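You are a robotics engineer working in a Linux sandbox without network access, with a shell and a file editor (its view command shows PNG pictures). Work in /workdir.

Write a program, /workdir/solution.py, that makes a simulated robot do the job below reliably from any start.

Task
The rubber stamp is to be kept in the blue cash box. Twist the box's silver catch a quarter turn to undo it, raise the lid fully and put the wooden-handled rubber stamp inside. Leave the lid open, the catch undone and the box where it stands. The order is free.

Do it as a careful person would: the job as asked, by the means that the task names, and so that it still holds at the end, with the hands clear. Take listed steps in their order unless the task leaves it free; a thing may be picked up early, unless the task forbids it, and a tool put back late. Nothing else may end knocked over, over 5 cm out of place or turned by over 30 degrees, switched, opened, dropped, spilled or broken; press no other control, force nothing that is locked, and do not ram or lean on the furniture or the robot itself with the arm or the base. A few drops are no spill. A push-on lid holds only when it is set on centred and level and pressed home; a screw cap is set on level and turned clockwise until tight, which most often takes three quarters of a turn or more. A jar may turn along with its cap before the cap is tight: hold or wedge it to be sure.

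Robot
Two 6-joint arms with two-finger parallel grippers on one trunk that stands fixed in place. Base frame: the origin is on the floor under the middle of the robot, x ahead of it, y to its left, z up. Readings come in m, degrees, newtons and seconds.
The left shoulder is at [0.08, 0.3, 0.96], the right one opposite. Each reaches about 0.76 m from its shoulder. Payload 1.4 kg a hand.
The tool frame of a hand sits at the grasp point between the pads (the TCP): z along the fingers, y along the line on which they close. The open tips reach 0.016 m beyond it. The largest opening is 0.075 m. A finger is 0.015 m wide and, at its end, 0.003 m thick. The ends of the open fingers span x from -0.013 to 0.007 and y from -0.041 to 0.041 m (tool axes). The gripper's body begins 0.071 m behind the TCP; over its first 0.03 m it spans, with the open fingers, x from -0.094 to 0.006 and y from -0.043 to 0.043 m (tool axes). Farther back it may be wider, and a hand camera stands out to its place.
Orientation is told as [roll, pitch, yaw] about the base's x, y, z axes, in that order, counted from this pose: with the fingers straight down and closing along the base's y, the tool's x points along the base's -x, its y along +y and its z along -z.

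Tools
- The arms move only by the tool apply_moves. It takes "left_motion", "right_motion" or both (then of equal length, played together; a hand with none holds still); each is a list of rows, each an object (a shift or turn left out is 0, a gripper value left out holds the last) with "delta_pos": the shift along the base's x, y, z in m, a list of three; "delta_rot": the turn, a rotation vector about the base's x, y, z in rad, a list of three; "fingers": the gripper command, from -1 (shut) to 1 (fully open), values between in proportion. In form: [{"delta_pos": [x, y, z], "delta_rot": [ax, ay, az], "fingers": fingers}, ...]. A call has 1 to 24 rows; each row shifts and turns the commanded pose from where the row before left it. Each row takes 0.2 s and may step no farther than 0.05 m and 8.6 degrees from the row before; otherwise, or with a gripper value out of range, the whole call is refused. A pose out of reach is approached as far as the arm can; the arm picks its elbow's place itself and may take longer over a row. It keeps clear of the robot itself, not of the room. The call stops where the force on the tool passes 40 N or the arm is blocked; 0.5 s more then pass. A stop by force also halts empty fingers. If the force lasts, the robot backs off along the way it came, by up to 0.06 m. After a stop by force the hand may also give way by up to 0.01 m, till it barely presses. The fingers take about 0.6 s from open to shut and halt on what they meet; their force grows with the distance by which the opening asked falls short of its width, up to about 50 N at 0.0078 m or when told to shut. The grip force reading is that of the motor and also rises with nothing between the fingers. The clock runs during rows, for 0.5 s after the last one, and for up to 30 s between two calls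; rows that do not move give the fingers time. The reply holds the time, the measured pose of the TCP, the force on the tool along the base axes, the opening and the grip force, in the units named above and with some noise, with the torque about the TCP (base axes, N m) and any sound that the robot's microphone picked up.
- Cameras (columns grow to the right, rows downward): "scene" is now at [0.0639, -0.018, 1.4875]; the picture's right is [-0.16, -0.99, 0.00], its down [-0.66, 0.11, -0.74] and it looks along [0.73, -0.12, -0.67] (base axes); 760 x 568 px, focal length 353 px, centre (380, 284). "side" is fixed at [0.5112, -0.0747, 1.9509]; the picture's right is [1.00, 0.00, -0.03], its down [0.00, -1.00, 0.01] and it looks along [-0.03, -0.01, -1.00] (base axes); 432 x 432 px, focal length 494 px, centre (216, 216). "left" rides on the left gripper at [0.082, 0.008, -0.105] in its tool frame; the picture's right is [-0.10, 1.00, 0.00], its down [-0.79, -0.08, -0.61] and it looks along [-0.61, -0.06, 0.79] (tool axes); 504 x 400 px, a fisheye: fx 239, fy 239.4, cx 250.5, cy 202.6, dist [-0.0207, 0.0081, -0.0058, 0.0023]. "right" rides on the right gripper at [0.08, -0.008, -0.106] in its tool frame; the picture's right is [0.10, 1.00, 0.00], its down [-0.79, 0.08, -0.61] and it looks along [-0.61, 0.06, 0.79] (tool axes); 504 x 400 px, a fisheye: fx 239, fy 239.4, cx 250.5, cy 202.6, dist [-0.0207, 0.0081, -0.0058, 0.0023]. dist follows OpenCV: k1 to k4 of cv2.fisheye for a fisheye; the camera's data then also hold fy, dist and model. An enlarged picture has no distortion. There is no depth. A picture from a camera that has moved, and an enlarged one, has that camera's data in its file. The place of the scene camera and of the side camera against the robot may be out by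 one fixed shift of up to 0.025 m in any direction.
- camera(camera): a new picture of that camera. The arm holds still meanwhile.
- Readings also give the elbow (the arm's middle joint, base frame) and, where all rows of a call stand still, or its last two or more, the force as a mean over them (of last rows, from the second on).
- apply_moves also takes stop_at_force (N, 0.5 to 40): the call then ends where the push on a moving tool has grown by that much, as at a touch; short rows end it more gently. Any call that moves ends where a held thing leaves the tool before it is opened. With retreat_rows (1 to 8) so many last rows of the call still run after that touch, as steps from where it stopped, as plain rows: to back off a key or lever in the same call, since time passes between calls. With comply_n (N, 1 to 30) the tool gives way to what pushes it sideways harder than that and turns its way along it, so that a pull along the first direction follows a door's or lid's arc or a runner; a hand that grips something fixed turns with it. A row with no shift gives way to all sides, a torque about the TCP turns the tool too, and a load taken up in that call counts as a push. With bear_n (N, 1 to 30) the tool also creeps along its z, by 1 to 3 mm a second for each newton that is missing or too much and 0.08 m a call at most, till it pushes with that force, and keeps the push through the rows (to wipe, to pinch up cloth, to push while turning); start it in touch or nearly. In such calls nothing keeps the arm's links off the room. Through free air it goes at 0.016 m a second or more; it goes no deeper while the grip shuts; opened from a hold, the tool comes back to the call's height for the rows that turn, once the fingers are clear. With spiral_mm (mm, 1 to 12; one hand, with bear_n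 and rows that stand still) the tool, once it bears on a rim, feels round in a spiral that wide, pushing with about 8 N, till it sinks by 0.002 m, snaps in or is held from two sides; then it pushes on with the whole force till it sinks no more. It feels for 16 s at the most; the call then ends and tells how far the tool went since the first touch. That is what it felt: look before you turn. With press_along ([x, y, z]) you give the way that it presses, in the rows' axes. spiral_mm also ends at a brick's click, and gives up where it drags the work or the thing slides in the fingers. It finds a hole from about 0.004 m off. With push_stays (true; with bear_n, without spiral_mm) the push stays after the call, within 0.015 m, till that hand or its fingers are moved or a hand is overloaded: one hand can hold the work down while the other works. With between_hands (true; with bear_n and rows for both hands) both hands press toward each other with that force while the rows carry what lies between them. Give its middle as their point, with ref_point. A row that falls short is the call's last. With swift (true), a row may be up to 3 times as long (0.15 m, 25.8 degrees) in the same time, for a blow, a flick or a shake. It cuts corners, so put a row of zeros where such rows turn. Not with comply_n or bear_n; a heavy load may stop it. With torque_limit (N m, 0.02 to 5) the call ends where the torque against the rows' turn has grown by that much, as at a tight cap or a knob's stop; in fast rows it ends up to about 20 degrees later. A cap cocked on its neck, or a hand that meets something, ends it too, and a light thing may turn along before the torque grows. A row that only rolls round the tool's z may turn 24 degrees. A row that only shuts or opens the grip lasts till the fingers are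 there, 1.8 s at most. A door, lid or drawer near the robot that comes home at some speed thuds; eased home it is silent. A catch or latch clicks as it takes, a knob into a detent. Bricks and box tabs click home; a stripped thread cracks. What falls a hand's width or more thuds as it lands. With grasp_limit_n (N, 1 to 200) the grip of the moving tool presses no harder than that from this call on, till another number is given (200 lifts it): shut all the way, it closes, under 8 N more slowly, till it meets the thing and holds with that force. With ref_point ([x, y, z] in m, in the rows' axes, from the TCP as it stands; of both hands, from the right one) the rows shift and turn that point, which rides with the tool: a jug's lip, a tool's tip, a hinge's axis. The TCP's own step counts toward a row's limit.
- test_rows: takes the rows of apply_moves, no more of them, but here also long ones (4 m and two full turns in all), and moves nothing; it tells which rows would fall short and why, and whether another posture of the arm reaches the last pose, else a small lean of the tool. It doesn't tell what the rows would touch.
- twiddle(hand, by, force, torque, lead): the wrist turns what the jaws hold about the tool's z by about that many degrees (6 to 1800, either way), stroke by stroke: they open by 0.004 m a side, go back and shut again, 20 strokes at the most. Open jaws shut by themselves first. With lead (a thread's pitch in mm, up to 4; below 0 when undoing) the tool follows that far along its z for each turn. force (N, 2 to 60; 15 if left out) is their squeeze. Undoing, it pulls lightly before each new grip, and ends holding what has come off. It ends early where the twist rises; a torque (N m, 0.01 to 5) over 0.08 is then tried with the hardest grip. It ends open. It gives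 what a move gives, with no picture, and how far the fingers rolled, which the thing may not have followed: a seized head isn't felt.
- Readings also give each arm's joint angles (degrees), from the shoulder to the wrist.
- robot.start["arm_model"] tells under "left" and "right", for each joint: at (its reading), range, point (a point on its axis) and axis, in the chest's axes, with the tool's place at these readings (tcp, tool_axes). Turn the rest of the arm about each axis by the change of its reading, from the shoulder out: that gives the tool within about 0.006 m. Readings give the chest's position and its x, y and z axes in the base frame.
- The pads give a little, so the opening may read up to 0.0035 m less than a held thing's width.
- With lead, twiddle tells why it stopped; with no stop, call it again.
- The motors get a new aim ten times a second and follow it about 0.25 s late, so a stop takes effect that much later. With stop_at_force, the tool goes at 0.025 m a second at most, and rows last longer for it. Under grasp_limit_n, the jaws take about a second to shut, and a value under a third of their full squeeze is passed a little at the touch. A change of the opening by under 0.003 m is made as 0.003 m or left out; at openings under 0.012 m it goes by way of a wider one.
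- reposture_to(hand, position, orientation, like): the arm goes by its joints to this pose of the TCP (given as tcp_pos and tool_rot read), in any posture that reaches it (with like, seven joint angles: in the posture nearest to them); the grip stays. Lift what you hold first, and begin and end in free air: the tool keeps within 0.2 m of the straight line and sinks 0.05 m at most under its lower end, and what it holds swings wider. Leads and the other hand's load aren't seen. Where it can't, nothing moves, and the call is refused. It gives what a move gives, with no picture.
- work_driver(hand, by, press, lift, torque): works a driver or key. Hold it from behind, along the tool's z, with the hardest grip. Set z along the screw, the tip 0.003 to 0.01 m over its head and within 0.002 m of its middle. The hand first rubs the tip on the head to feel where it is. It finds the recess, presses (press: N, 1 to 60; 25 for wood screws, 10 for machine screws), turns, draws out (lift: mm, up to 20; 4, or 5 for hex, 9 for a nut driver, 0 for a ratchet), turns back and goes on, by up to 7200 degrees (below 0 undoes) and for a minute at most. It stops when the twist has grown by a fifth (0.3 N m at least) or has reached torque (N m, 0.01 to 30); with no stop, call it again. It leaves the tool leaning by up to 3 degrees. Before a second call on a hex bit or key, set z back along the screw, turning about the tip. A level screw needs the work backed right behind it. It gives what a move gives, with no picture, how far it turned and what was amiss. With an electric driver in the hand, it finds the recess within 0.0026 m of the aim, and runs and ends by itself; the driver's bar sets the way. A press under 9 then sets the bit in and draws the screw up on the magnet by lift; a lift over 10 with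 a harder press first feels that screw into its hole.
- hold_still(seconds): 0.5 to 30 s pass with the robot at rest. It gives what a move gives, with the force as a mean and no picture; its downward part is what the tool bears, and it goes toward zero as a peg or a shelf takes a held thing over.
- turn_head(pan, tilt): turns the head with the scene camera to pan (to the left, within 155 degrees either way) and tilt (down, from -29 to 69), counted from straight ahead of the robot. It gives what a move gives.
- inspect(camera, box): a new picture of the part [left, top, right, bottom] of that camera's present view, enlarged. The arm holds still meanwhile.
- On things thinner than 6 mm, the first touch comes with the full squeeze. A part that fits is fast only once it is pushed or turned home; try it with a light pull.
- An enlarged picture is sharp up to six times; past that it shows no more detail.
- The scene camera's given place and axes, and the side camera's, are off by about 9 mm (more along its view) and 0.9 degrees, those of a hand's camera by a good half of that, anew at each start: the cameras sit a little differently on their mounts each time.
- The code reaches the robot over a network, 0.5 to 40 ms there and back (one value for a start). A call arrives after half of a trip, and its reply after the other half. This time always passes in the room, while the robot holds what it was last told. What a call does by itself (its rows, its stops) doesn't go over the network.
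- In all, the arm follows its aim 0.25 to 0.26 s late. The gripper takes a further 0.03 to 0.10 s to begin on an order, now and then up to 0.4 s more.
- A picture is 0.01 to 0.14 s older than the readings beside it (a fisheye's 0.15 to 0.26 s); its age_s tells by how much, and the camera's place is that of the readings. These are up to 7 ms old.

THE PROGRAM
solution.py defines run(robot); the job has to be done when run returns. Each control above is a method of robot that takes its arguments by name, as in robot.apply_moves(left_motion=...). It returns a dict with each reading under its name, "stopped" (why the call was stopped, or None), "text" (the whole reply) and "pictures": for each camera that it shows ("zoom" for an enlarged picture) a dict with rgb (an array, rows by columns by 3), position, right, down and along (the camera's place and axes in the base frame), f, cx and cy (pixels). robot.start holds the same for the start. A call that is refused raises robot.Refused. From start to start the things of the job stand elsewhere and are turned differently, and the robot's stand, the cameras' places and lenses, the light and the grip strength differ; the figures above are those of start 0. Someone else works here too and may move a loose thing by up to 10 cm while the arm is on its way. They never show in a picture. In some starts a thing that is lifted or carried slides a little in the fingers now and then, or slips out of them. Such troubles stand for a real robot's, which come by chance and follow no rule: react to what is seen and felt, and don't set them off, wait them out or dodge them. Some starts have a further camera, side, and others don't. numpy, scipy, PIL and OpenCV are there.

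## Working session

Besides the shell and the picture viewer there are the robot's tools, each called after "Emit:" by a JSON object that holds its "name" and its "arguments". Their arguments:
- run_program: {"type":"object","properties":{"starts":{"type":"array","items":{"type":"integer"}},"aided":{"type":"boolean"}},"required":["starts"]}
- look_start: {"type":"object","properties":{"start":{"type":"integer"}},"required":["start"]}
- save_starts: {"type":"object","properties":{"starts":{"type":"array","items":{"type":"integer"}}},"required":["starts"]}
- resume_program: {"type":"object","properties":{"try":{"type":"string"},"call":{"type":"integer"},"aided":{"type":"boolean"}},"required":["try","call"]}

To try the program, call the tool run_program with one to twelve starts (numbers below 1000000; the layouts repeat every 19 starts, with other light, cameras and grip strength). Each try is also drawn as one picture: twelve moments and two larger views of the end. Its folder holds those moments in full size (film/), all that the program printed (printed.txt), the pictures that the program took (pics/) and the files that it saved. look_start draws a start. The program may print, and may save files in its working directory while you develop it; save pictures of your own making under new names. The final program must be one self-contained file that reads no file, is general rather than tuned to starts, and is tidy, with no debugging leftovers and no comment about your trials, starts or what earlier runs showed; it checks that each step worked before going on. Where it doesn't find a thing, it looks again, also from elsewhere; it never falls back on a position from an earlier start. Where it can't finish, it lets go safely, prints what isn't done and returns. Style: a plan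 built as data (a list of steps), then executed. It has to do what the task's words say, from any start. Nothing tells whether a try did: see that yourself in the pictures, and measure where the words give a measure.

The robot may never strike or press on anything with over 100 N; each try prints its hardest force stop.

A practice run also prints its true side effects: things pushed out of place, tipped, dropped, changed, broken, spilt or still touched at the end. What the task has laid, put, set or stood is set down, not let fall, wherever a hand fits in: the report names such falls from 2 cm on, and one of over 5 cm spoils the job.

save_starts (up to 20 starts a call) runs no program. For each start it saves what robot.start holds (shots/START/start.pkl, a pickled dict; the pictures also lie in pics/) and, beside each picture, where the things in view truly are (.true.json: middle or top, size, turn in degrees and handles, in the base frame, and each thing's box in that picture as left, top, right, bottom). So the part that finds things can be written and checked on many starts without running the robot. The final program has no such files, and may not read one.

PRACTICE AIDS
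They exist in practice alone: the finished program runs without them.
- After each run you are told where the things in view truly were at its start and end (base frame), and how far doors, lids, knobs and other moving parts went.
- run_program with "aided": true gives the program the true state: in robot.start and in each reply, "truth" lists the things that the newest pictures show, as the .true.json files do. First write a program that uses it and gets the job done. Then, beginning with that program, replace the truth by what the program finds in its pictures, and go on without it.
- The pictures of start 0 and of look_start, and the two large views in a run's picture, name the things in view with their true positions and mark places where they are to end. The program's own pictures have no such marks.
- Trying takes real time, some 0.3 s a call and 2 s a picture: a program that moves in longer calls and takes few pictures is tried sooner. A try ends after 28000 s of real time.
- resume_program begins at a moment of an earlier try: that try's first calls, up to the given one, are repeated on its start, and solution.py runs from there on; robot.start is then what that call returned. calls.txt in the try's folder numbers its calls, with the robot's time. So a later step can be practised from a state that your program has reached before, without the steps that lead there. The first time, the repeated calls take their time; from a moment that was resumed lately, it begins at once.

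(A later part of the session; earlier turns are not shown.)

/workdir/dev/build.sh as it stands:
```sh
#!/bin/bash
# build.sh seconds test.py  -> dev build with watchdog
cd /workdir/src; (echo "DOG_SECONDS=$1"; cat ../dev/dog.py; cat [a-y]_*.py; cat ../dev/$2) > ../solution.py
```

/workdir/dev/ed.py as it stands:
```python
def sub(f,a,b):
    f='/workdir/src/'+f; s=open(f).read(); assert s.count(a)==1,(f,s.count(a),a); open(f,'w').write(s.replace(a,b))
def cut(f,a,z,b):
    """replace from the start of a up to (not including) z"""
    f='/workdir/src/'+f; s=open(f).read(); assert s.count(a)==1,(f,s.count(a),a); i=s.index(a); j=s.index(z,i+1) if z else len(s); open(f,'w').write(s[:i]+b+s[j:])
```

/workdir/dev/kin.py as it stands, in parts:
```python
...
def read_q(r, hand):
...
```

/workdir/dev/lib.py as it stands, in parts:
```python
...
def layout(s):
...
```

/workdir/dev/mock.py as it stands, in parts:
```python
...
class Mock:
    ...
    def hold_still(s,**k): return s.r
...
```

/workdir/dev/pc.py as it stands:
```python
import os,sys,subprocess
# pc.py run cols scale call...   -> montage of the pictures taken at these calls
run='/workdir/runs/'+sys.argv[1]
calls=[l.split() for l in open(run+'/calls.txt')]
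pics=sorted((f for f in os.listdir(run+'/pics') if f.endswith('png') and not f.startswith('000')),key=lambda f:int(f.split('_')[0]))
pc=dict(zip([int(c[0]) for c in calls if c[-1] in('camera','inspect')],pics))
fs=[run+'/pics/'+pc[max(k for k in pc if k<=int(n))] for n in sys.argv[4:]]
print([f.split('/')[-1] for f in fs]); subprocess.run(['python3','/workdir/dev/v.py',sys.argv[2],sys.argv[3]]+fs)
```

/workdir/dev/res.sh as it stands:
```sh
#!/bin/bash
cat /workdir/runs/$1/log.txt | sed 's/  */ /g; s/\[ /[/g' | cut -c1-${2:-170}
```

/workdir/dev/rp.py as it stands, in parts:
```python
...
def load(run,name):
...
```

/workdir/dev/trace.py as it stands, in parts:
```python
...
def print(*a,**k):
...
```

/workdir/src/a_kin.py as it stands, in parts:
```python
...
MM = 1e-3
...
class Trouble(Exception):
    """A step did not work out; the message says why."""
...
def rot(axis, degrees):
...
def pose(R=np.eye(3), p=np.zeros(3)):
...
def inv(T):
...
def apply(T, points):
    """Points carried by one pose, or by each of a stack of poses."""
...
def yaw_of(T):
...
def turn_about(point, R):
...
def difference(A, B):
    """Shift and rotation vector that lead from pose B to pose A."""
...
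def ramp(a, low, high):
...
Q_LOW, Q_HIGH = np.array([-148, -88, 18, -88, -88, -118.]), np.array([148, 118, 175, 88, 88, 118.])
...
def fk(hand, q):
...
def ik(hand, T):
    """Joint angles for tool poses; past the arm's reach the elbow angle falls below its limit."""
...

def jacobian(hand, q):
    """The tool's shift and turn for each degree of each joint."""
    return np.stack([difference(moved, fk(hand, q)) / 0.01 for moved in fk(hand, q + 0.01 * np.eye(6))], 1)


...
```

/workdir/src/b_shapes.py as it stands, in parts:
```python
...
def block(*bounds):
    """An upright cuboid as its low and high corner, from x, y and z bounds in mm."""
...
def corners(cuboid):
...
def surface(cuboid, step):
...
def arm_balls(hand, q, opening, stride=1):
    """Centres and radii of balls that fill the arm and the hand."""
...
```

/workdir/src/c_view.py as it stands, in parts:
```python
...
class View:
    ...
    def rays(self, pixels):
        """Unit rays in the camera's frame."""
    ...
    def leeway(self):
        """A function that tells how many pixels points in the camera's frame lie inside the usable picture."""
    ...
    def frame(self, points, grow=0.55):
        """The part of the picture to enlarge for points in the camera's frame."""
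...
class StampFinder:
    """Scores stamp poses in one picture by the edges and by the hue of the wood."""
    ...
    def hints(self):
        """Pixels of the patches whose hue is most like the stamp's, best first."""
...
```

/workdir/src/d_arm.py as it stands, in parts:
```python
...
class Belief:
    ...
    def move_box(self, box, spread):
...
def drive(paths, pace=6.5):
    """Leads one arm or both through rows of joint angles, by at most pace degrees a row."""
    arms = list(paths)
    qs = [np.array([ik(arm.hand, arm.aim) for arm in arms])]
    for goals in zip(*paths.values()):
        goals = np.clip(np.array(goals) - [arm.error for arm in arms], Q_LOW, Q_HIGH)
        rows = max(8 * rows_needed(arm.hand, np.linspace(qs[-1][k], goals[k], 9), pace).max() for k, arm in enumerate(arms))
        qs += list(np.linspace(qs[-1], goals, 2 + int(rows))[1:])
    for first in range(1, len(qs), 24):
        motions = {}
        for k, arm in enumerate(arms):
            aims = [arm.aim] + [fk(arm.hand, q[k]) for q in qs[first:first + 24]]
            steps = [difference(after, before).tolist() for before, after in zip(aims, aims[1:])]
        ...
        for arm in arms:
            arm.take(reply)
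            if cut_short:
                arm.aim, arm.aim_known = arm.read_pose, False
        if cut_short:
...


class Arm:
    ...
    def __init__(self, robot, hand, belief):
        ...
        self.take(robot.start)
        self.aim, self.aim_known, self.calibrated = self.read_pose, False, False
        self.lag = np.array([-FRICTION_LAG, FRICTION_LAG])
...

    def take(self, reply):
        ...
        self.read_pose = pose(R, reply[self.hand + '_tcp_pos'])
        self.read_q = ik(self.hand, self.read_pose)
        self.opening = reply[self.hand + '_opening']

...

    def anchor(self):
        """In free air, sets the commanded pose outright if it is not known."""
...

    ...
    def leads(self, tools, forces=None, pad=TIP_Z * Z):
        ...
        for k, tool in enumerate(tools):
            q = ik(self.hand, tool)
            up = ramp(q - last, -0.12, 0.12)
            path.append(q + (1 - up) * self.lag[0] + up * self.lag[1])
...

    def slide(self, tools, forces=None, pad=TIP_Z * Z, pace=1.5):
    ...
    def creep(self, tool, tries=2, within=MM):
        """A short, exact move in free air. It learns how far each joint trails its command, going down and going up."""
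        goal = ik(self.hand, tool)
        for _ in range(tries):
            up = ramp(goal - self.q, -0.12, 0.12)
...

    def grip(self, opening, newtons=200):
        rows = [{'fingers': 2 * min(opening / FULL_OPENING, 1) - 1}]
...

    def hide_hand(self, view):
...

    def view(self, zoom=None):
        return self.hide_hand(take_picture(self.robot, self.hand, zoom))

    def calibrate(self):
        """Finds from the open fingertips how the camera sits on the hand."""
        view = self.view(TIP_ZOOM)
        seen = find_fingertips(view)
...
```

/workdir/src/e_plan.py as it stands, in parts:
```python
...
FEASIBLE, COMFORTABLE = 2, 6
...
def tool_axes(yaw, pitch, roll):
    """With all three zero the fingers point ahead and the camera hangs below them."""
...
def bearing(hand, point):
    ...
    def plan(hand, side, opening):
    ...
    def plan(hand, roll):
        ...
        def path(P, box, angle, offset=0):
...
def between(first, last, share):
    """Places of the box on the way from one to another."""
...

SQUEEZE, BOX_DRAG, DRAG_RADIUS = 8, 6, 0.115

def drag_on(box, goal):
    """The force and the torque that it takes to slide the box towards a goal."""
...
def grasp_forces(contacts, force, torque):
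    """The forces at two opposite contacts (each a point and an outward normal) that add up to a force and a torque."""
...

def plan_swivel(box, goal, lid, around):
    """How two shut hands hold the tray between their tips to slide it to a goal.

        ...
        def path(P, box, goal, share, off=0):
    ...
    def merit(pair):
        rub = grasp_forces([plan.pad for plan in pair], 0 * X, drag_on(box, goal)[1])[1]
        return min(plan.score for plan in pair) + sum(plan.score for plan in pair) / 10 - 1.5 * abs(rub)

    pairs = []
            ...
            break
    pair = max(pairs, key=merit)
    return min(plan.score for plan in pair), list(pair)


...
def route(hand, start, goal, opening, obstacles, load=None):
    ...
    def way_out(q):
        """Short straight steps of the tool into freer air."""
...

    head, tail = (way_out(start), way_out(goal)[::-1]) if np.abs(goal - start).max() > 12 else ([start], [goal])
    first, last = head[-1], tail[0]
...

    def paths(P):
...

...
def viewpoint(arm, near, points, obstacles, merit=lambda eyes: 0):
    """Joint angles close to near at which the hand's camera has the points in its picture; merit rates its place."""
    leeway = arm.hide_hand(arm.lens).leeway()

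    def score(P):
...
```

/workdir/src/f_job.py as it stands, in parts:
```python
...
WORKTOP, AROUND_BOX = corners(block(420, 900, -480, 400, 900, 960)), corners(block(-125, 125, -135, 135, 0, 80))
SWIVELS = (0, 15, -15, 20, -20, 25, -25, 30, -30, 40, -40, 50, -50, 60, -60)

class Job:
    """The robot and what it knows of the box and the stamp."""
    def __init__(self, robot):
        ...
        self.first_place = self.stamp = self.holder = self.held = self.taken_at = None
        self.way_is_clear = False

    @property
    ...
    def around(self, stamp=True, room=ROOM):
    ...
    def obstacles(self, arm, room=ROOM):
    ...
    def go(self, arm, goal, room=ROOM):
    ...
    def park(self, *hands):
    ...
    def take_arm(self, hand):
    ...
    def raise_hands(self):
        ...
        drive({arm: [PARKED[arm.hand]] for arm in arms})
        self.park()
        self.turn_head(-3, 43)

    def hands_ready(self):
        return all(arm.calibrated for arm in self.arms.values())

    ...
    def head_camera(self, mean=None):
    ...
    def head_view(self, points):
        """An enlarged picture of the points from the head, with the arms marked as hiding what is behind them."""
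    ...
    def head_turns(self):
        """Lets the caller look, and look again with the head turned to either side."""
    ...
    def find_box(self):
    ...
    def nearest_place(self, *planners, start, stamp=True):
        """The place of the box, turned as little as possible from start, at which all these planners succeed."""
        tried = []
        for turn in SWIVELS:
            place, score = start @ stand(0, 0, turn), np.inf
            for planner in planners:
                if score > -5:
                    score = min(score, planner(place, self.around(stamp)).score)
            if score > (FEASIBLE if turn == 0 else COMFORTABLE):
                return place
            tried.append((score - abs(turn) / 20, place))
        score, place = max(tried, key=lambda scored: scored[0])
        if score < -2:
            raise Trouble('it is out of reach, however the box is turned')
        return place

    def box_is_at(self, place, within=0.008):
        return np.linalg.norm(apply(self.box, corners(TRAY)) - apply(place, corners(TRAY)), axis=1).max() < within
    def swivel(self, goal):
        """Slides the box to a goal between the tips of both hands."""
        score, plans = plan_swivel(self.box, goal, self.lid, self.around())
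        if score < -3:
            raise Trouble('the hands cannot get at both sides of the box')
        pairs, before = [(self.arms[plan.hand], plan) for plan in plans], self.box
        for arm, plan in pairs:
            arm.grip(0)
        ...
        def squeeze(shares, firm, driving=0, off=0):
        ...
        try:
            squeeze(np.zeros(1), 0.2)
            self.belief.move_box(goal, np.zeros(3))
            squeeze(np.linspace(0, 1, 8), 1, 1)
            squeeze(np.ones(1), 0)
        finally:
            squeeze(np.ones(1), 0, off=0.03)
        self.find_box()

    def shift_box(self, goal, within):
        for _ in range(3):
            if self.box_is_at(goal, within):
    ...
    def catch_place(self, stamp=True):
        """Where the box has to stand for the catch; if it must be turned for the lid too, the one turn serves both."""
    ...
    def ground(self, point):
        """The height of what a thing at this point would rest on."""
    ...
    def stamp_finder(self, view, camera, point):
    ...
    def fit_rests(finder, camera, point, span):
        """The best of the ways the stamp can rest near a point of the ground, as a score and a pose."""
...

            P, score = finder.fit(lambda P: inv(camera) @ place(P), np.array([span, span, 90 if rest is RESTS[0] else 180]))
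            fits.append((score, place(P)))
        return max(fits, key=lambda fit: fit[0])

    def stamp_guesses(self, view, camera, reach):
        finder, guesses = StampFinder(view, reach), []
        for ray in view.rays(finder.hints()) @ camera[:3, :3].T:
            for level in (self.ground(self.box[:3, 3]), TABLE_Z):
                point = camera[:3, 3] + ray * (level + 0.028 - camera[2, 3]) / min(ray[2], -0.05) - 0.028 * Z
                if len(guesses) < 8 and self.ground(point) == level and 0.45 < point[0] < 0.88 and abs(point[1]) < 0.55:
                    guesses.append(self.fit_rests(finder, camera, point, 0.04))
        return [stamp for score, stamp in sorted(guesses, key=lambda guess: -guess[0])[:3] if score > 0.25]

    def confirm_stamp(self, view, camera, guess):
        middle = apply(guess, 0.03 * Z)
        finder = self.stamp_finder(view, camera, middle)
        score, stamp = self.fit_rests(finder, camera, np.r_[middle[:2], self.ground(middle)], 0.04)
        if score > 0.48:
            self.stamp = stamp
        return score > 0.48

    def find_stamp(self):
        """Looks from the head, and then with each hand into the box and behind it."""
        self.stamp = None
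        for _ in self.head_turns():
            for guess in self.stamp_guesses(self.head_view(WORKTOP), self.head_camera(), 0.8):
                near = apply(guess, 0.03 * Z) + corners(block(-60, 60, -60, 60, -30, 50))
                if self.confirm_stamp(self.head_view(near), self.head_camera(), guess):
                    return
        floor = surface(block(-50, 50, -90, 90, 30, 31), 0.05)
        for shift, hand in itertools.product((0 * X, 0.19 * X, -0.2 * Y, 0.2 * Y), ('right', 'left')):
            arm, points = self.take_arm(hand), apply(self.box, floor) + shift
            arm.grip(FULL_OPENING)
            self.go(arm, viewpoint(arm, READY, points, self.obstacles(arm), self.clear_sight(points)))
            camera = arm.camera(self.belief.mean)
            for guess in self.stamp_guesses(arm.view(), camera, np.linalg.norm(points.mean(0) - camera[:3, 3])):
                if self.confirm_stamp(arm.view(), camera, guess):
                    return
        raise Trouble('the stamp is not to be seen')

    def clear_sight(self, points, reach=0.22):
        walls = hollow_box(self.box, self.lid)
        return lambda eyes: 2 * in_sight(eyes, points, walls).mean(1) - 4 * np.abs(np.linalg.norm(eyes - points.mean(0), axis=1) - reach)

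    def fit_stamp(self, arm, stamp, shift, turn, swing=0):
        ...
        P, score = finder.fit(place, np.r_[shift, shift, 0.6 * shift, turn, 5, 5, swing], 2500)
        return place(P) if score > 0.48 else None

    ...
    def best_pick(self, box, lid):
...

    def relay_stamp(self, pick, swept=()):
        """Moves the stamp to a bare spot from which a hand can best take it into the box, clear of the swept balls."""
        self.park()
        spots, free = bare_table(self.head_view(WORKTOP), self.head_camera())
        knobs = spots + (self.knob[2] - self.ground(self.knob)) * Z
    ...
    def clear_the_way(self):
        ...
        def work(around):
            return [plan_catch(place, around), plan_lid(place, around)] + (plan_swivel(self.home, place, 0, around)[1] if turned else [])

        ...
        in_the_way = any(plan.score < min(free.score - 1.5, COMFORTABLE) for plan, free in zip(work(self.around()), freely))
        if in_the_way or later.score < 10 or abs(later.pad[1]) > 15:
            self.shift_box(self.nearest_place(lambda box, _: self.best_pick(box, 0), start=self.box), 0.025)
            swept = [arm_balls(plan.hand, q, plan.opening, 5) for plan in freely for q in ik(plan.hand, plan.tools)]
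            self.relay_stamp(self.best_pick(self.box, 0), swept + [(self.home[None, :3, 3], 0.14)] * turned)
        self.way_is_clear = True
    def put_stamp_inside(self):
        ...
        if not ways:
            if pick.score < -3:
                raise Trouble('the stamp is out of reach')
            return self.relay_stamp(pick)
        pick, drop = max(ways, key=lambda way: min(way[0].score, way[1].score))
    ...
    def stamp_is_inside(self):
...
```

View /workdir/view/a.png

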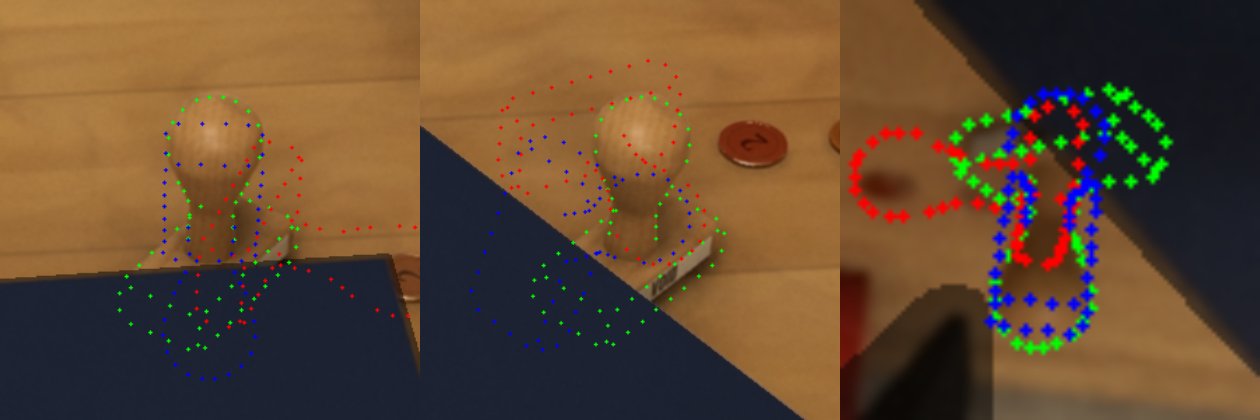

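```bash
cd /workdir; python3 - <<'E'
import sys; sys.path.insert(0,'dev')
from ed import *
# --- reach limit
sub('a_kin.py','''def jacobian(hand, q):''','''def nearest_angles(hand, T):
    """The joint angles within their limits that come closest to tool poses."""
    return np.clip(ik(hand, T), Q_LOW, Q_HIGH)


def jacobian(hand, q):''')
sub('d_arm.py','''    qs = [np.array([ik(arm.hand, arm.aim) for arm in arms])]
    for goals in zip(*paths.values()):
        goals = np.clip(np.array(goals) - [arm.error for arm in arms], Q_LOW, Q_HIGH)
''','''    qs = [np.array([nearest_angles(arm.hand, arm.aim) for arm in arms])]
    for goals in zip(*paths.values()):
        goals = np.array([arm.command(q) for arm, q in zip(arms, goals)])
''')
sub('d_arm.py',"            arm.take(reply)\n            if cut_short:","            arm.take(reply)\n            arm.settled = False\n            if cut_short:")
sub('d_arm.py',"self.aim, self.aim_known, self.calibrated = self.read_pose, False, False","self.aim, self.aim_known, self.calibrated, self.settled = self.read_pose, False, False, True")
sub('d_arm.py',"self.read_q = ik(self.hand, self.read_pose)","self.read_q = ik(self.hand, self.read_pose)\n        self.read_q[2] = max(self.read_q[2], Q_LOW[2])")
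sub('d_arm.py','''    def anchor(self):''','''    def command(self, q):
        """The readings to aim for at true joint angles. An elbow that is too straight is bent with the tool kept in line."""
        q = q - self.error
        return np.clip(ik(self.hand, fk(self.hand, q)) if q[2] < Q_LOW[2] else q, Q_LOW, Q_HIGH)

    def anchor(self):''')
sub('d_arm.py',"            q = ik(self.hand, tool)\n            up =","            q = nearest_angles(self.hand, tool)\n            up =")
cut('d_arm.py',"        goal = ik(self.hand, tool)\n        for _ in range(tries):","    def grip(",'''        goal, weights = nearest_angles(self.hand, tool), np.repeat([1, 0.15], 3)
        tool, J = fk(self.hand, goal), weights[:, None] * jacobian(self.hand, goal)
        for _ in range(tries):
            up = ramp(goal - self.q, -0.12, 0.12)
            self.slide([tool])
            short = np.linalg.solve(J.T @ J + (0.5 * MM) ** 2 * np.eye(6), J.T @ (weights * difference(tool, self.tool)))
            lag = np.clip(self.lag + 0.7 * np.array([1 - up, up]) * short, -2, 2)
            self.lag = np.array([np.minimum(lag[0], lag.mean(0)), np.maximum(lag[1], lag.mean(0))])
            if np.linalg.norm(self.tool[:3, 3] - tool[:3, 3]) < within:
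                break

''')
sub('d_arm.py','''    def view(self, zoom=None):
''','''    def view(self, zoom=None):
        """A picture from the hand. It is older than the readings, so the arm first has to come to rest."""
        if not self.settled:
            self.take(self.robot.hold_still(seconds=0.5))
            self.settled = True
''')
sub('e_plan.py','''    head, tail = (way_out(start)''','''    goal = np.clip(goal, Q_LOW, Q_HIGH)
    head, tail = (way_out(start)''')
sub('e_plan.py','''    leeway = arm.hide_hand(arm.lens).leeway()
''','''    leeway, near = arm.hide_hand(arm.lens).leeway(), np.clip(near, Q_LOW, Q_HIGH)
''')
# --- swivel
sub('e_plan.py',"SQUEEZE, BOX_DRAG, DRAG_RADIUS = 8, 6, 0.115","SQUEEZE, BOX_DRAG, DRAG_RADIUS = 9.5, 7, 0.115")
sub('e_plan.py','''def plan_swivel(box, goal, lid, around):''','''def rub_needed(pair, box, goal):
    """The friction (N) that each of a pair of hands needs in order to slide the box towards a goal."""
    force, torque = drag_on(box, goal)
    return abs(grasp_forces([plan.pad for plan in pair], force @ box[:3, :3], torque)[1])


def plan_swivel(box, goal, lid, around):''')
sub('e_plan.py','''        rub = grasp_forces([plan.pad for plan in pair], 0 * X, drag_on(box, goal)[1])[1]
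        return min(plan.score for plan in pair) + sum(plan.score for plan in pair) / 10 - 1.5 * abs(rub)
''','''        return min(plan.score for plan in pair) + sum(plan.score for plan in pair) / 10 - 1.5 * rub_needed(pair, box, goal)
''')
sub('e_plan.py','''    pair = max(pairs, key=merit)
    return min(plan.score for plan in pair), list(pair)
''','''    return list(max(pairs, key=merit))


def slides_both_ways(first, last, around):
    for box, goal in ((first, last), (last, first)):
        pair = plan_swivel(box, goal, 0, around)
        if min(plan.score for plan in pair) < 0 or rub_needed(pair, box, goal) > 0.25 * SQUEEZE:
            return False
    return True
''')
sub('f_job.py','''        score, plans = plan_swivel(self.box, goal, self.lid, self.around())
        if score < -3:''','''        plans = plan_swivel(self.box, goal, self.lid, self.around())
        if min(plan.score for plan in plans) < -3:''')
sub('f_job.py',"(plan_swivel(self.home, place, 0, around)[1] if turned else [])","(plan_swivel(self.home, place, 0, around) if turned else [])")
cut('f_job.py','''        """The place of the box, turned as little as possible''',"        score, place = max(tried",'''        """The place of the box, turned as little as possible from start, at which all these planners succeed.

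        A box that has an end towards the robot may also be turned about a point near one of its ends.
        """
        pivots = (0, 0.07, -0.07) if abs(start[0, 1]) > 0.7 else (0,)
        moves = [(abs(turn) + 200 * abs(pivot), turn, pivot) for turn in SWIVELS for pivot in pivots if turn or not pivot]
        tried = []
        for cost, turn, pivot in sorted(moves, key=lambda move: move[0]):
            place, score = start @ turn_about(pivot * Y, rot(Z, turn)), np.inf
            for planner in planners:
                if score > -5:
                    score = min(score, planner(place, self.around(stamp)).score)
            if score > FEASIBLE and turn == 0 or score > COMFORTABLE and slides_both_ways(start, place, self.around(stamp)):
                return place
            tried.append((score - cost / 20, place))
''')
# --- finding the stamp
sub('f_job.py','''            P, score = finder.fit(lambda P: inv(camera) @ place(P), np.array([span, span, 90 if rest is RESTS[0] else 180]))
            fits.append((score, place(P)))''','''            upright = rest is RESTS[0]
            P, score = finder.fit(lambda P: inv(camera) @ place(P), np.array([span, span, 90 if upright else 180]))
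            fits.append((score - 0.06 * (not upright), place(P)))''')
cut('f_job.py',"    def stamp_guesses(self","    def clear_sight",'''    def stamp_guesses(self, view, camera, reach):
        """Up to three likely poses of the stamp in a wide picture."""
        finder, guesses = StampFinder(view, reach), []
        for ray in view.rays(finder.hints()) @ camera[:3, :3].T:
            for level in (self.ground(self.box[:3, 3]), TABLE_Z):
                point = camera[:3, 3] + ray * (level + 0.028 - camera[2, 3]) / min(ray[2], -0.05) - 0.028 * Z
                if len(guesses) < 8 and self.ground(point) == level and 0.45 < point[0] < 0.88 and abs(point[1]) < 0.55:
                    guesses.append(self.fit_rests(finder, camera, point, 0.04))
        return [stamp for score, stamp in sorted(guesses, key=lambda guess: -guess[0])[:3] if score > 0.2]

    def refit_stamp(self, view, camera, guess):
        middle = apply(guess, 0.03 * Z)
        return self.fit_rests(self.stamp_finder(view, camera, middle), camera, np.r_[middle[:2], self.ground(middle)], 0.045)

    def look_with_hand(self, hand, points):
        arm = self.take_arm(hand)
        arm.grip(FULL_OPENING)
        near = nearest_angles(hand, pose(tool_axes(bearing(hand, points.mean(0)), 30, 0), points.mean(0) + [-0.1, 0, 0.15]))
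        self.go(arm, viewpoint(arm, near, points, self.obstacles(arm), self.clear_sight(points)))
        return arm

    def confirm_stamp(self, guess):
        """Takes a close look with a hand at where the stamp seems to be."""
        middle = apply(guess, 0.03 * Z)
        arm = self.look_with_hand('left' if middle[1] > self.box[1, 3] else 'right', apply(guess, STAMP_POINTS))
        camera = arm.camera(self.belief.mean)
        view = arm.view(arm.lens.frame(apply(inv(camera), middle + AROUND_STAMP), 0.7))
        score, stamp = self.refit_stamp(view, camera, guess)
        self.stamp = stamp if score > STAMP_MATCH else None
        return self.stamp is not None

    def find_stamp(self):
        """Looks from the head, and then with each hand into the box and around it."""
        self.stamp, doubts = None, 0
        for _ in self.head_turns():
            guesses = self.stamp_guesses(self.head_view(WORKTOP), self.head_camera(), 0.8)
            score, stamp = 0, None
            for guess in guesses:
                fit = self.refit_stamp(self.head_view(apply(guess, 0.03 * Z) + AROUND_STAMP), self.head_camera(), guess)
                score, stamp = fit if fit[0] > score else (score, stamp)
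                if score > STAMP_MATCH and stamp[2, 2] > 0.9 and not self.misled:
                    self.stamp = stamp
                    return
            if score > 0.3 and self.confirm_stamp(stamp):
                return
        floor = surface(block(-50, 50, -90, 90, 30, 31), 0.05)
        for shift, hand in itertools.product((0 * X, 0.19 * X, -0.2 * Y, 0.2 * Y), ('right', 'left')):
            points = apply(self.box, floor) + shift
            arm = self.look_with_hand(hand, points)
            view, camera = arm.view(), arm.camera(self.belief.mean)
            if any(map(self.confirm_stamp, self.stamp_guesses(view, camera, np.linalg.norm(points.mean(0) - camera[:3, 3]))[:2])):
                return
        raise Trouble('the stamp is not to be seen')

''')
sub('f_job.py',"self.stamp, doubts = None, 0","self.stamp = None")
sub('f_job.py','''        self.park()
        yield
        for pan, tilt in ((-25, 45), (20, 45), (-3, 43)):
''','''        self.park()
        yield
        for pan, tilt in ((-25, 45), (20, 45), (-3, 43)):
            self.park()
''')
sub('f_job.py',"return place(P) if score > 0.48 else None","return place(P) if score > STAMP_MATCH else None")
sub('f_job.py','''            self.stamp = None
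            raise Trouble('the stamp is not where it was seen')''','''            self.stamp, self.misled = None, True
            raise Trouble('the stamp is not where it was seen')''')
sub('f_job.py',"        self.way_is_clear = False\n","        self.way_is_clear = self.misled = False\n")
sub('f_job.py',"SWIVELS = (","AROUND_STAMP, STAMP_MATCH = corners(block(-60, 60, -60, 60, -30, 50)), 0.48\nSWIVELS = (")
E
cd dev; sed -i "s/^wrap(Job,'nearest_place'.*/wrap(Job,'nearest_place',lambda s,r,*a:'%.0f %s'%(yaw_of(inv(s.home)@r),(r-s.home)[:2,3]*1e3))\nwrap(Job,'refit_stamp',lambda s,r,*a:'%.2f %s up %.1f'%(r[0],apply(r[1],KNOB)*1e3,r[1][2,2]))/" trace.py
cat > s2.py <<'E'
from lib import *
from multiprocessing import Pool
import time
def f(L):
    class R: start=pickle.load(open('/workdir/shots/0/start.pkl','rb'))
    job=Job(R); B,S=layout(L); job.belief.move_box(B,np.zeros(3)); job.box_found=True; job.stamp=S; t=time.time()
    P=job.catch_place(False); r='%d catch %.0f %s'%(L,yaw_of(inv(B)@P),((P-B)[:2,3]*1e3).round())
    if not job.box_is_at(P):
        for a,b in ((B,P),(P,B)):
            pl=plan_swivel(a,b,0,ROOM); r+=' | %.1f %s rub %.1f'%(min(p.score for p in pl),[(q.pad[0,:2]*1e3).round().tolist() for q in pl],rub_needed(pl,a,b))
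    P=job.nearest_place(lambda box,_: job.best_pick(box,0),start=B); r+=' pick %.0f %s %.1f'%(yaw_of(inv(B)@P),((P-B)[:2,3]*1e3).round(),job.best_pick(P,0).score)
    return r+' %.0fs'%(time.time()-t)
with Pool(2) as p:
    for r in p.map(f,[2,4,8,9,11,12,14,18,0],1): print(r)
E
OMP_NUM_THREADS=1 timeout 550 python3 s2.py
```

```text
2 catch 50 [0. 0.] | 4.7 [[66.0, -125.0], [0.0, 125.0]] rub 0.7 | 6.8 [[-34.0, -125.0], [66.0, 125.0]] rub 0.6 pick 0 [0. 0.] 3.7 24s
4 catch 15 [-10. -15.] | 2.8 [[-85.0, -98.0], [85.0, -50.0]] rub 0.2 | 3.2 [[-85.0, -98.0], [85.0, -98.0]] rub 2.0 pick -0 [0. 0.] 14.0 29s
8 catch 0 [0. 0.] pick 25 [-7. 29.] 6.1 13s
9 catch 25 [0. 0.] | 5.0 [[66.0, -125.0], [0.0, 125.0]] rub 0.7 | 6.1 [[-34.0, -125.0], [66.0, 125.0]] rub 0.6 pick 0 [0. 0.] 14.0 20s
11 catch 30 [0. 0.] | 8.5 [[66.0, -125.0], [0.0, 125.0]] rub 0.7 | 8.7 [[-34.0, -125.0], [66.0, 125.0]] rub 0.6 pick 0 [0. 0.] 8.3 20s
12 catch 30 [0. 0.] | 4.8 [[66.0, -125.0], [0.0, 125.0]] rub 0.7 | 6.9 [[-34.0, -125.0], [66.0, 125.0]] rub 0.6 pick 0 [0. 0.] 14.0 22s
14 catch 50 [0. 0.] | 8.1 [[66.0, -125.0], [0.0, 125.0]] rub 0.7 | 8.7 [[-34.0, -125.0], [66.0, 125.0]] rub 0.6 pick 0 [0. 0.] 14.0 22s
18 catch 50 [0. 0.] | 3.9 [[66.0, -125.0], [0.0, 125.0]] rub 0.7 | 4.8 [[-34.0, -125.0], [66.0, 125.0]] rub 0.6 pick 0 [0. 0.] 14.0 27s
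0 catch -0 [0. 0.] pick -0 [0. 0.] 14.0 3s
```

```bash
cd /workdir; python3 - <<'E'
import sys; sys.path.insert(0,'dev')
from ed import *
sub('f_job.py','''    def relay_stamp(self, pick, swept=()):
        """Moves the stamp to a bare spot from which a hand can best take it into the box, clear of the swept balls."""
        self.park()
''','''    def relay_stamp(self, swept=()):
        """Moves the stamp to a bare spot from which a hand can best take it into the box, clear of the swept balls."""
        self.shift_box(self.nearest_place(lambda box, _: self.best_pick(box, self.lid), start=self.box), 0.025)
        pick = self.best_pick(self.box, self.lid)
        if pick.score < -2:
            raise Trouble('the stamp is out of reach')
        self.park()
''')
sub('f_job.py',"            self.shift_box(self.nearest_place(lambda box, _: self.best_pick(box, 0), start=self.box), 0.025)\n","")
sub('f_job.py',"self.relay_stamp(self.best_pick(self.box, 0), swept +","self.relay_stamp(swept +")
sub('f_job.py','''            if pick.score < -3:
                raise Trouble('the stamp is out of reach')
            return self.relay_stamp(pick)''','''            return self.relay_stamp()''')
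sub('f_job.py','''            squeeze(np.ones(1), 0, off=0.03)
        self.find_box()
''','''            squeeze(np.ones(1), 0, off=0.03)
        self.find_box()
        if self.stamp is not None and loaded:
            self.stamp = self.box @ inv(before) @ self.stamp
''')
sub('f_job.py',"        pairs, before = [(self.arms[plan.hand], plan) for plan in plans], self.box\n","        pairs, before, loaded = [(self.arms[plan.hand], plan) for plan in plans], self.box, self.stamp_is_inside()\n")
sub('f_job.py',"        if self.stamp is not None and loaded:","        if loaded:")
E
for s in 43 47; do ./dev/res.sh 020_start$s 125 | grep -E "False|!|creep|swivel|grip|see_catch|STOP" | cut -c1-110; echo; done; cd dev;  ./build.sh 1500 trace.py; OMP_NUM_THREADS=1 timeout 200 python3 mock.py 6 | tail -3; tail -2 /tmp/log.txt
```

```text
 #37 creep off [-1.6 -0.1 3.8] q3 29
 #38 grip 30.2
 #40 check_grip 0.70 knob [-10.7 0.5 2.9] up 1.00 op 30.2 
 #43 creep off [-0.6 0.3 -3.5] q3 65
 #44 check_grip 0.67 knob [-8.7 -0.2 0.1] up 0.99 op 30.2 
 #57 see_catch -2.5 T[c0 l-0 box [0.545, -0.032] -8 st [0.691, -0.276, 0.939] t0] 
 #76 see_catch 90.0 T[c90 l-0 box [0.545, -0.032] -8 st [0.691, -0.276, 0.939] t0] 
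 #93 grip 9.0
#102 raise_lid ! a pose was out of reach
 #122 grip 30.2
 #124 check_grip 0.59 knob [-2.2 0.2 6.9] up 0.99 op 30.2 
 #128 creep off [-0.0 -0.4 -3.7] q3 65
 #129 check_grip 0.75 knob [-4.0 -0.5 7.8] up 0.99 op 30.2 
 #132 creep off [-3.1 -1.1 -3.8] q3 80

 #32 see_box r False 0.46 tip [64.0 164.6 41.5] moved [0.0 0.0 0.0]
 #42 swivel T[c0 l-0 box [0.582, -0.059] -161 st [0.708, -0.31, 0.939] t0] 65s
 #52 see_box r False 0.34 tip [64.4 163.0 43.2] moved [0.0 0.0 0.0]
 #61 swivel T[c0 l-0 box [0.584, -0.07] -155 st [0.708, -0.31, 0.939] t0] 41s
 #82 swivel T[c0 l-0 box [0.585, -0.073] -139 st [0.708, -0.31, 0.939] t0] 47s
 #86 see_catch 5.0 T[c0 l-0 box [0.585, -0.073] -139 st [0.708, -0.31, 0.939] t0] 
 #97 creep off [0.4 0.2 -3.0] q3 47
 #106 see_catch 80.0 T[c90 l-0 box [0.585, -0.073] -139 st [0.708, -0.31, 0.939] t0] 
 #116 see_box r False 0.45 tip [65.8 160.2 38.8] moved [0.0 0.0 0.0]
 #128 swivel T[c90 l-0 box [0.586, -0.074] -157 st [0.708, -0.31, 0.939] t0] 43s
 #140 grip 7.6
#169 swivel T[c90 l105 box [0.582, -0.074] -157 st [0.708, -0.31, 0.939] t0] 42s
 #181 grip 30.2
 #183 check_grip 0.61 knob [-5.3 -0.7 5.4] up 1.00 op 30.2 
 #188 check_grip 0.80 knob [-10.2 0.4 10.5] up 1.00 op 30.2 
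 #211 grip 29.7
 #213 check_grip 0.65 knob [3.1 -0.6 2.7] up 1.00 op 29.7 
 #219 check_grip 0.65 knob [0.1 -0.0 7.2] up 1.00 op 29.7 

mock ok 6 51 calls 176 rows
 #67 ABORT
 #67 END T[c0 l-0 box [0.591, 0.09] 8 st [0.584, -0.161, 0.939] t0] 24s cpu 24s
```

```bash
cd /workdir; grep TEXT runs/020_start43/log.txt | cut -c1-200; ./dev/res.sh 020_start47 125 | sed -n '9,42p' | cut -c1-110;  python3 dev/pc.py 020_start47 3 0.9 30 32 27
```

```text
 #101 TEXT right hand out of reach, approached as far as the arm can: row 1 (row 1: the arm is stretched; short by 0.0 m and 3.0 degrees)
 #102 TEXT right hand out of reach, approached as far as the arm can: row 1 (row 1: the arm is stretched; short by 0.006 m and 0.0 degrees)
 #22 nearest_place 25 11s
#22 clear_the_way T[c0 l-0 box [0.586, -0.067] -161 st [0.708, -0.31, 0.939] t0] 22s
 #22 nearest_place 25 
 #25 see_box l True 0.97 tip [25.0 -177.7 120.4] moved [1.9 -0.9 -1.7]
 #27 see_box l True 0.99 tip [59.7 -161.5 42.5] moved [-1.8 -1.7 2.7]
 #30 see_box r True 0.96 tip [154.5 33.8 177.7] moved [5.3 4.7 -8.6]
 #32 see_box r False 0.46 tip [64.0 164.6 41.5] moved [0.0 0.0 0.0]
 #36 both [58.6 -134.2 31.7] [54.3 131.0 34.0] [0.586, -0.067] -161.0
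 #37 both [112.9 -54.3 58.1] [-5.8 130.9 33.1] [0.582, -0.059] -161.0
 #38 both [107.1 -82.6 34.0] [-8.8 152.0 35.3] [0.582, -0.059] -161.0
 #39 both [119.3 -110.1 32.0] [-20.5 178.8 34.8] [0.582, -0.059] -161.0
 #42 spot_box True [587.6 -53.6] -159.9 lid 0 
 #42 swivel T[c0 l-0 box [0.582, -0.059] -161 st [0.708, -0.31, 0.939] t0] 65s
 #45 see_box l True 0.92 tip [24.1 -185.1 110.5] moved [1.2 0.6 -2.5]
 #47 see_box l True 0.99 tip [61.4 -157.4 43.1] moved [-0.9 0.0 1.5]
 #50 see_box r True 0.92 tip [124.3 65.6 217.6] moved [-0.1 -1.7 -1.9]
 #52 see_box r False 0.34 tip [64.4 163.0 43.2] moved [0.0 0.0 0.0]
 #55 both [60.0 -134.8 32.0] [55.6 128.0 33.5] [0.582, -0.059] -161.0
 #56 both [108.1 -76.4 57.3] [9.8 128.5 32.7] [0.584, -0.07] -155.0
 #57 both [98.4 -103.5 33.4] [10.8 141.8 34.2] [0.584, -0.07] -155.0
 #58 both [106.5 -132.0 32.7] [0.2 170.1 36.1] [0.584, -0.07] -155.0
 #61 spot_box True [588.8 -64.2] -154.2 lid 0 
 #61 swivel T[c0 l-0 box [0.584, -0.07] -155 st [0.708, -0.31, 0.939] t0] 41s
 #64 see_box l True 0.98 tip [-36.0 -147.3 237.6] moved [-0.4 4.0 2.5]
 #66 see_box l True 0.87 tip [-120.4 -96.0 26.7] moved [-0.1 -0.4 -3.0]
 #69 see_box r True 0.95 tip [150.6 73.4 107.3] moved [-2.4 -0.2 5.8]
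 #71 see_box r True 0.89 tip [124.4 -2.4 32.4] moved [3.0 -3.8 -1.8]
 #75 both [-92.6 -104.6 32.0] [86.8 -5.5 30.2] [0.584, -0.07] -155.0
 #77 both [-93.8 -100.6 33.0] [83.9 -2.1 29.6] [0.585, -0.073] -139.0
 #78 both [-98.8 -103.1 33.7] [84.9 1.7 29.4] [0.585, -0.073] -139.0
 #79 both [-124.6 -104.2 35.3] [110.2 4.1 32.2] [0.585, -0.073] -139.0
 #82 spot_box True [587.6 -64.5] -138.2 lid 0 
 #82 swivel T[c0 l-0 box [0.585, -0.073] -139 st [0.708, -0.31, 0.939] t0] 47s
 #85 see_box l True 0.94 tip [-192.7 -200.3 119.2] moved [-2.5 -0.4 5.0]
['034_right.png', '037_right.png', '030_left.png']
```

View /workdir/view/a.png

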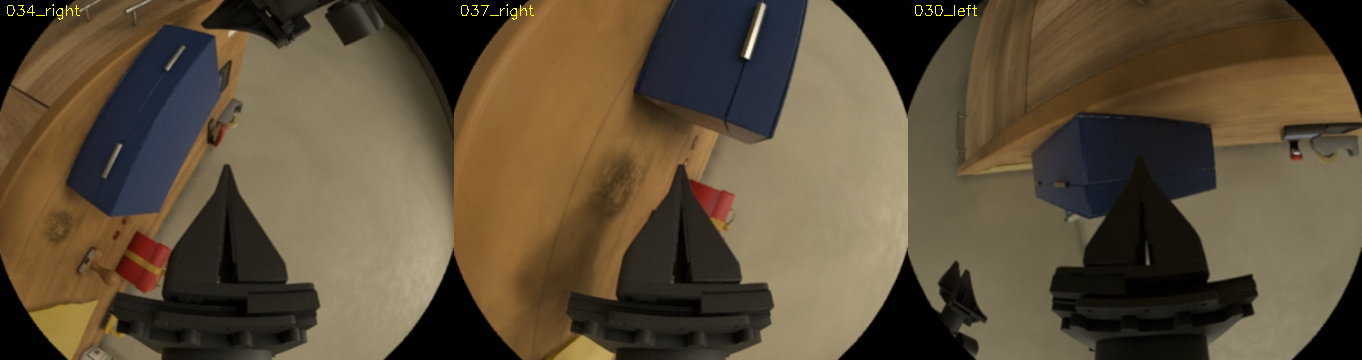

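```bash
cd /workdir; python3 - <<'E'
import sys; sys.path.insert(0,'dev')
from ed import *
sub('f_job.py','''            self.belief.move_box(goal, np.zeros(3))
            squeeze(np.linspace(0, 1, 8), 1, 1)
            squeeze(np.ones(1), 0)
        finally:
            squeeze(np.ones(1), 0, off=0.03)
''','''            for share in np.linspace(0, 1, 2 + int(abs(yaw_of(inv(box) @ goal)) / 15))[1:]:
                shares = np.linspace(shares[-1], share, 4)
                self.belief.move_box(between(box, goal, share), np.zeros(3))
                squeeze(shares, 1, 1)
                if any((arm.tool - plan.path(box, goal, share))[:3, 3] @ self.box[:3, :3] @ plan.pad[1] < -0.02 for arm, plan in pairs):
                    raise Trouble('a finger has slipped off the box')
        finally:
            squeeze(shares[-1:], 0)
            squeeze(shares[-1:], 0, off=0.03)
''')
sub('f_job.py','''        try:
            squeeze(np.zeros(1), 0.2)
''','''        shares = np.zeros(1)
        try:
            squeeze(shares, 0.2)
''')
sub('f_job.py','''        if in_the_way or later.score < 10''','''        in_the_way |= turned and not slides_both_ways(self.home, place, self.around())
        if in_the_way or later.score < 10''')
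sub('f_job.py','''            swept = [arm_balls(plan.hand, q, plan.opening, 5) for plan in freely for q''','''            freely += plan_swivel(place, self.home, 0, ROOM) if turned else []
            swept = [arm_balls(plan.hand, q, plan.opening, 5) for plan in freely for q''')
E
cd dev;  ./build.sh 1500 trace.py; OMP_NUM_THREADS=1 timeout 300 python3 mock.py 9 | tail -3; tail -2 /tmp/log.txt
```

```text
mock ok 9 99 calls 423 rows
 #126 ABORT
 #126 END T[c0 l-0 box [0.586, -0.067] -161 st [0.708, -0.31, 0.939] t0] 54s cpu 55s
```

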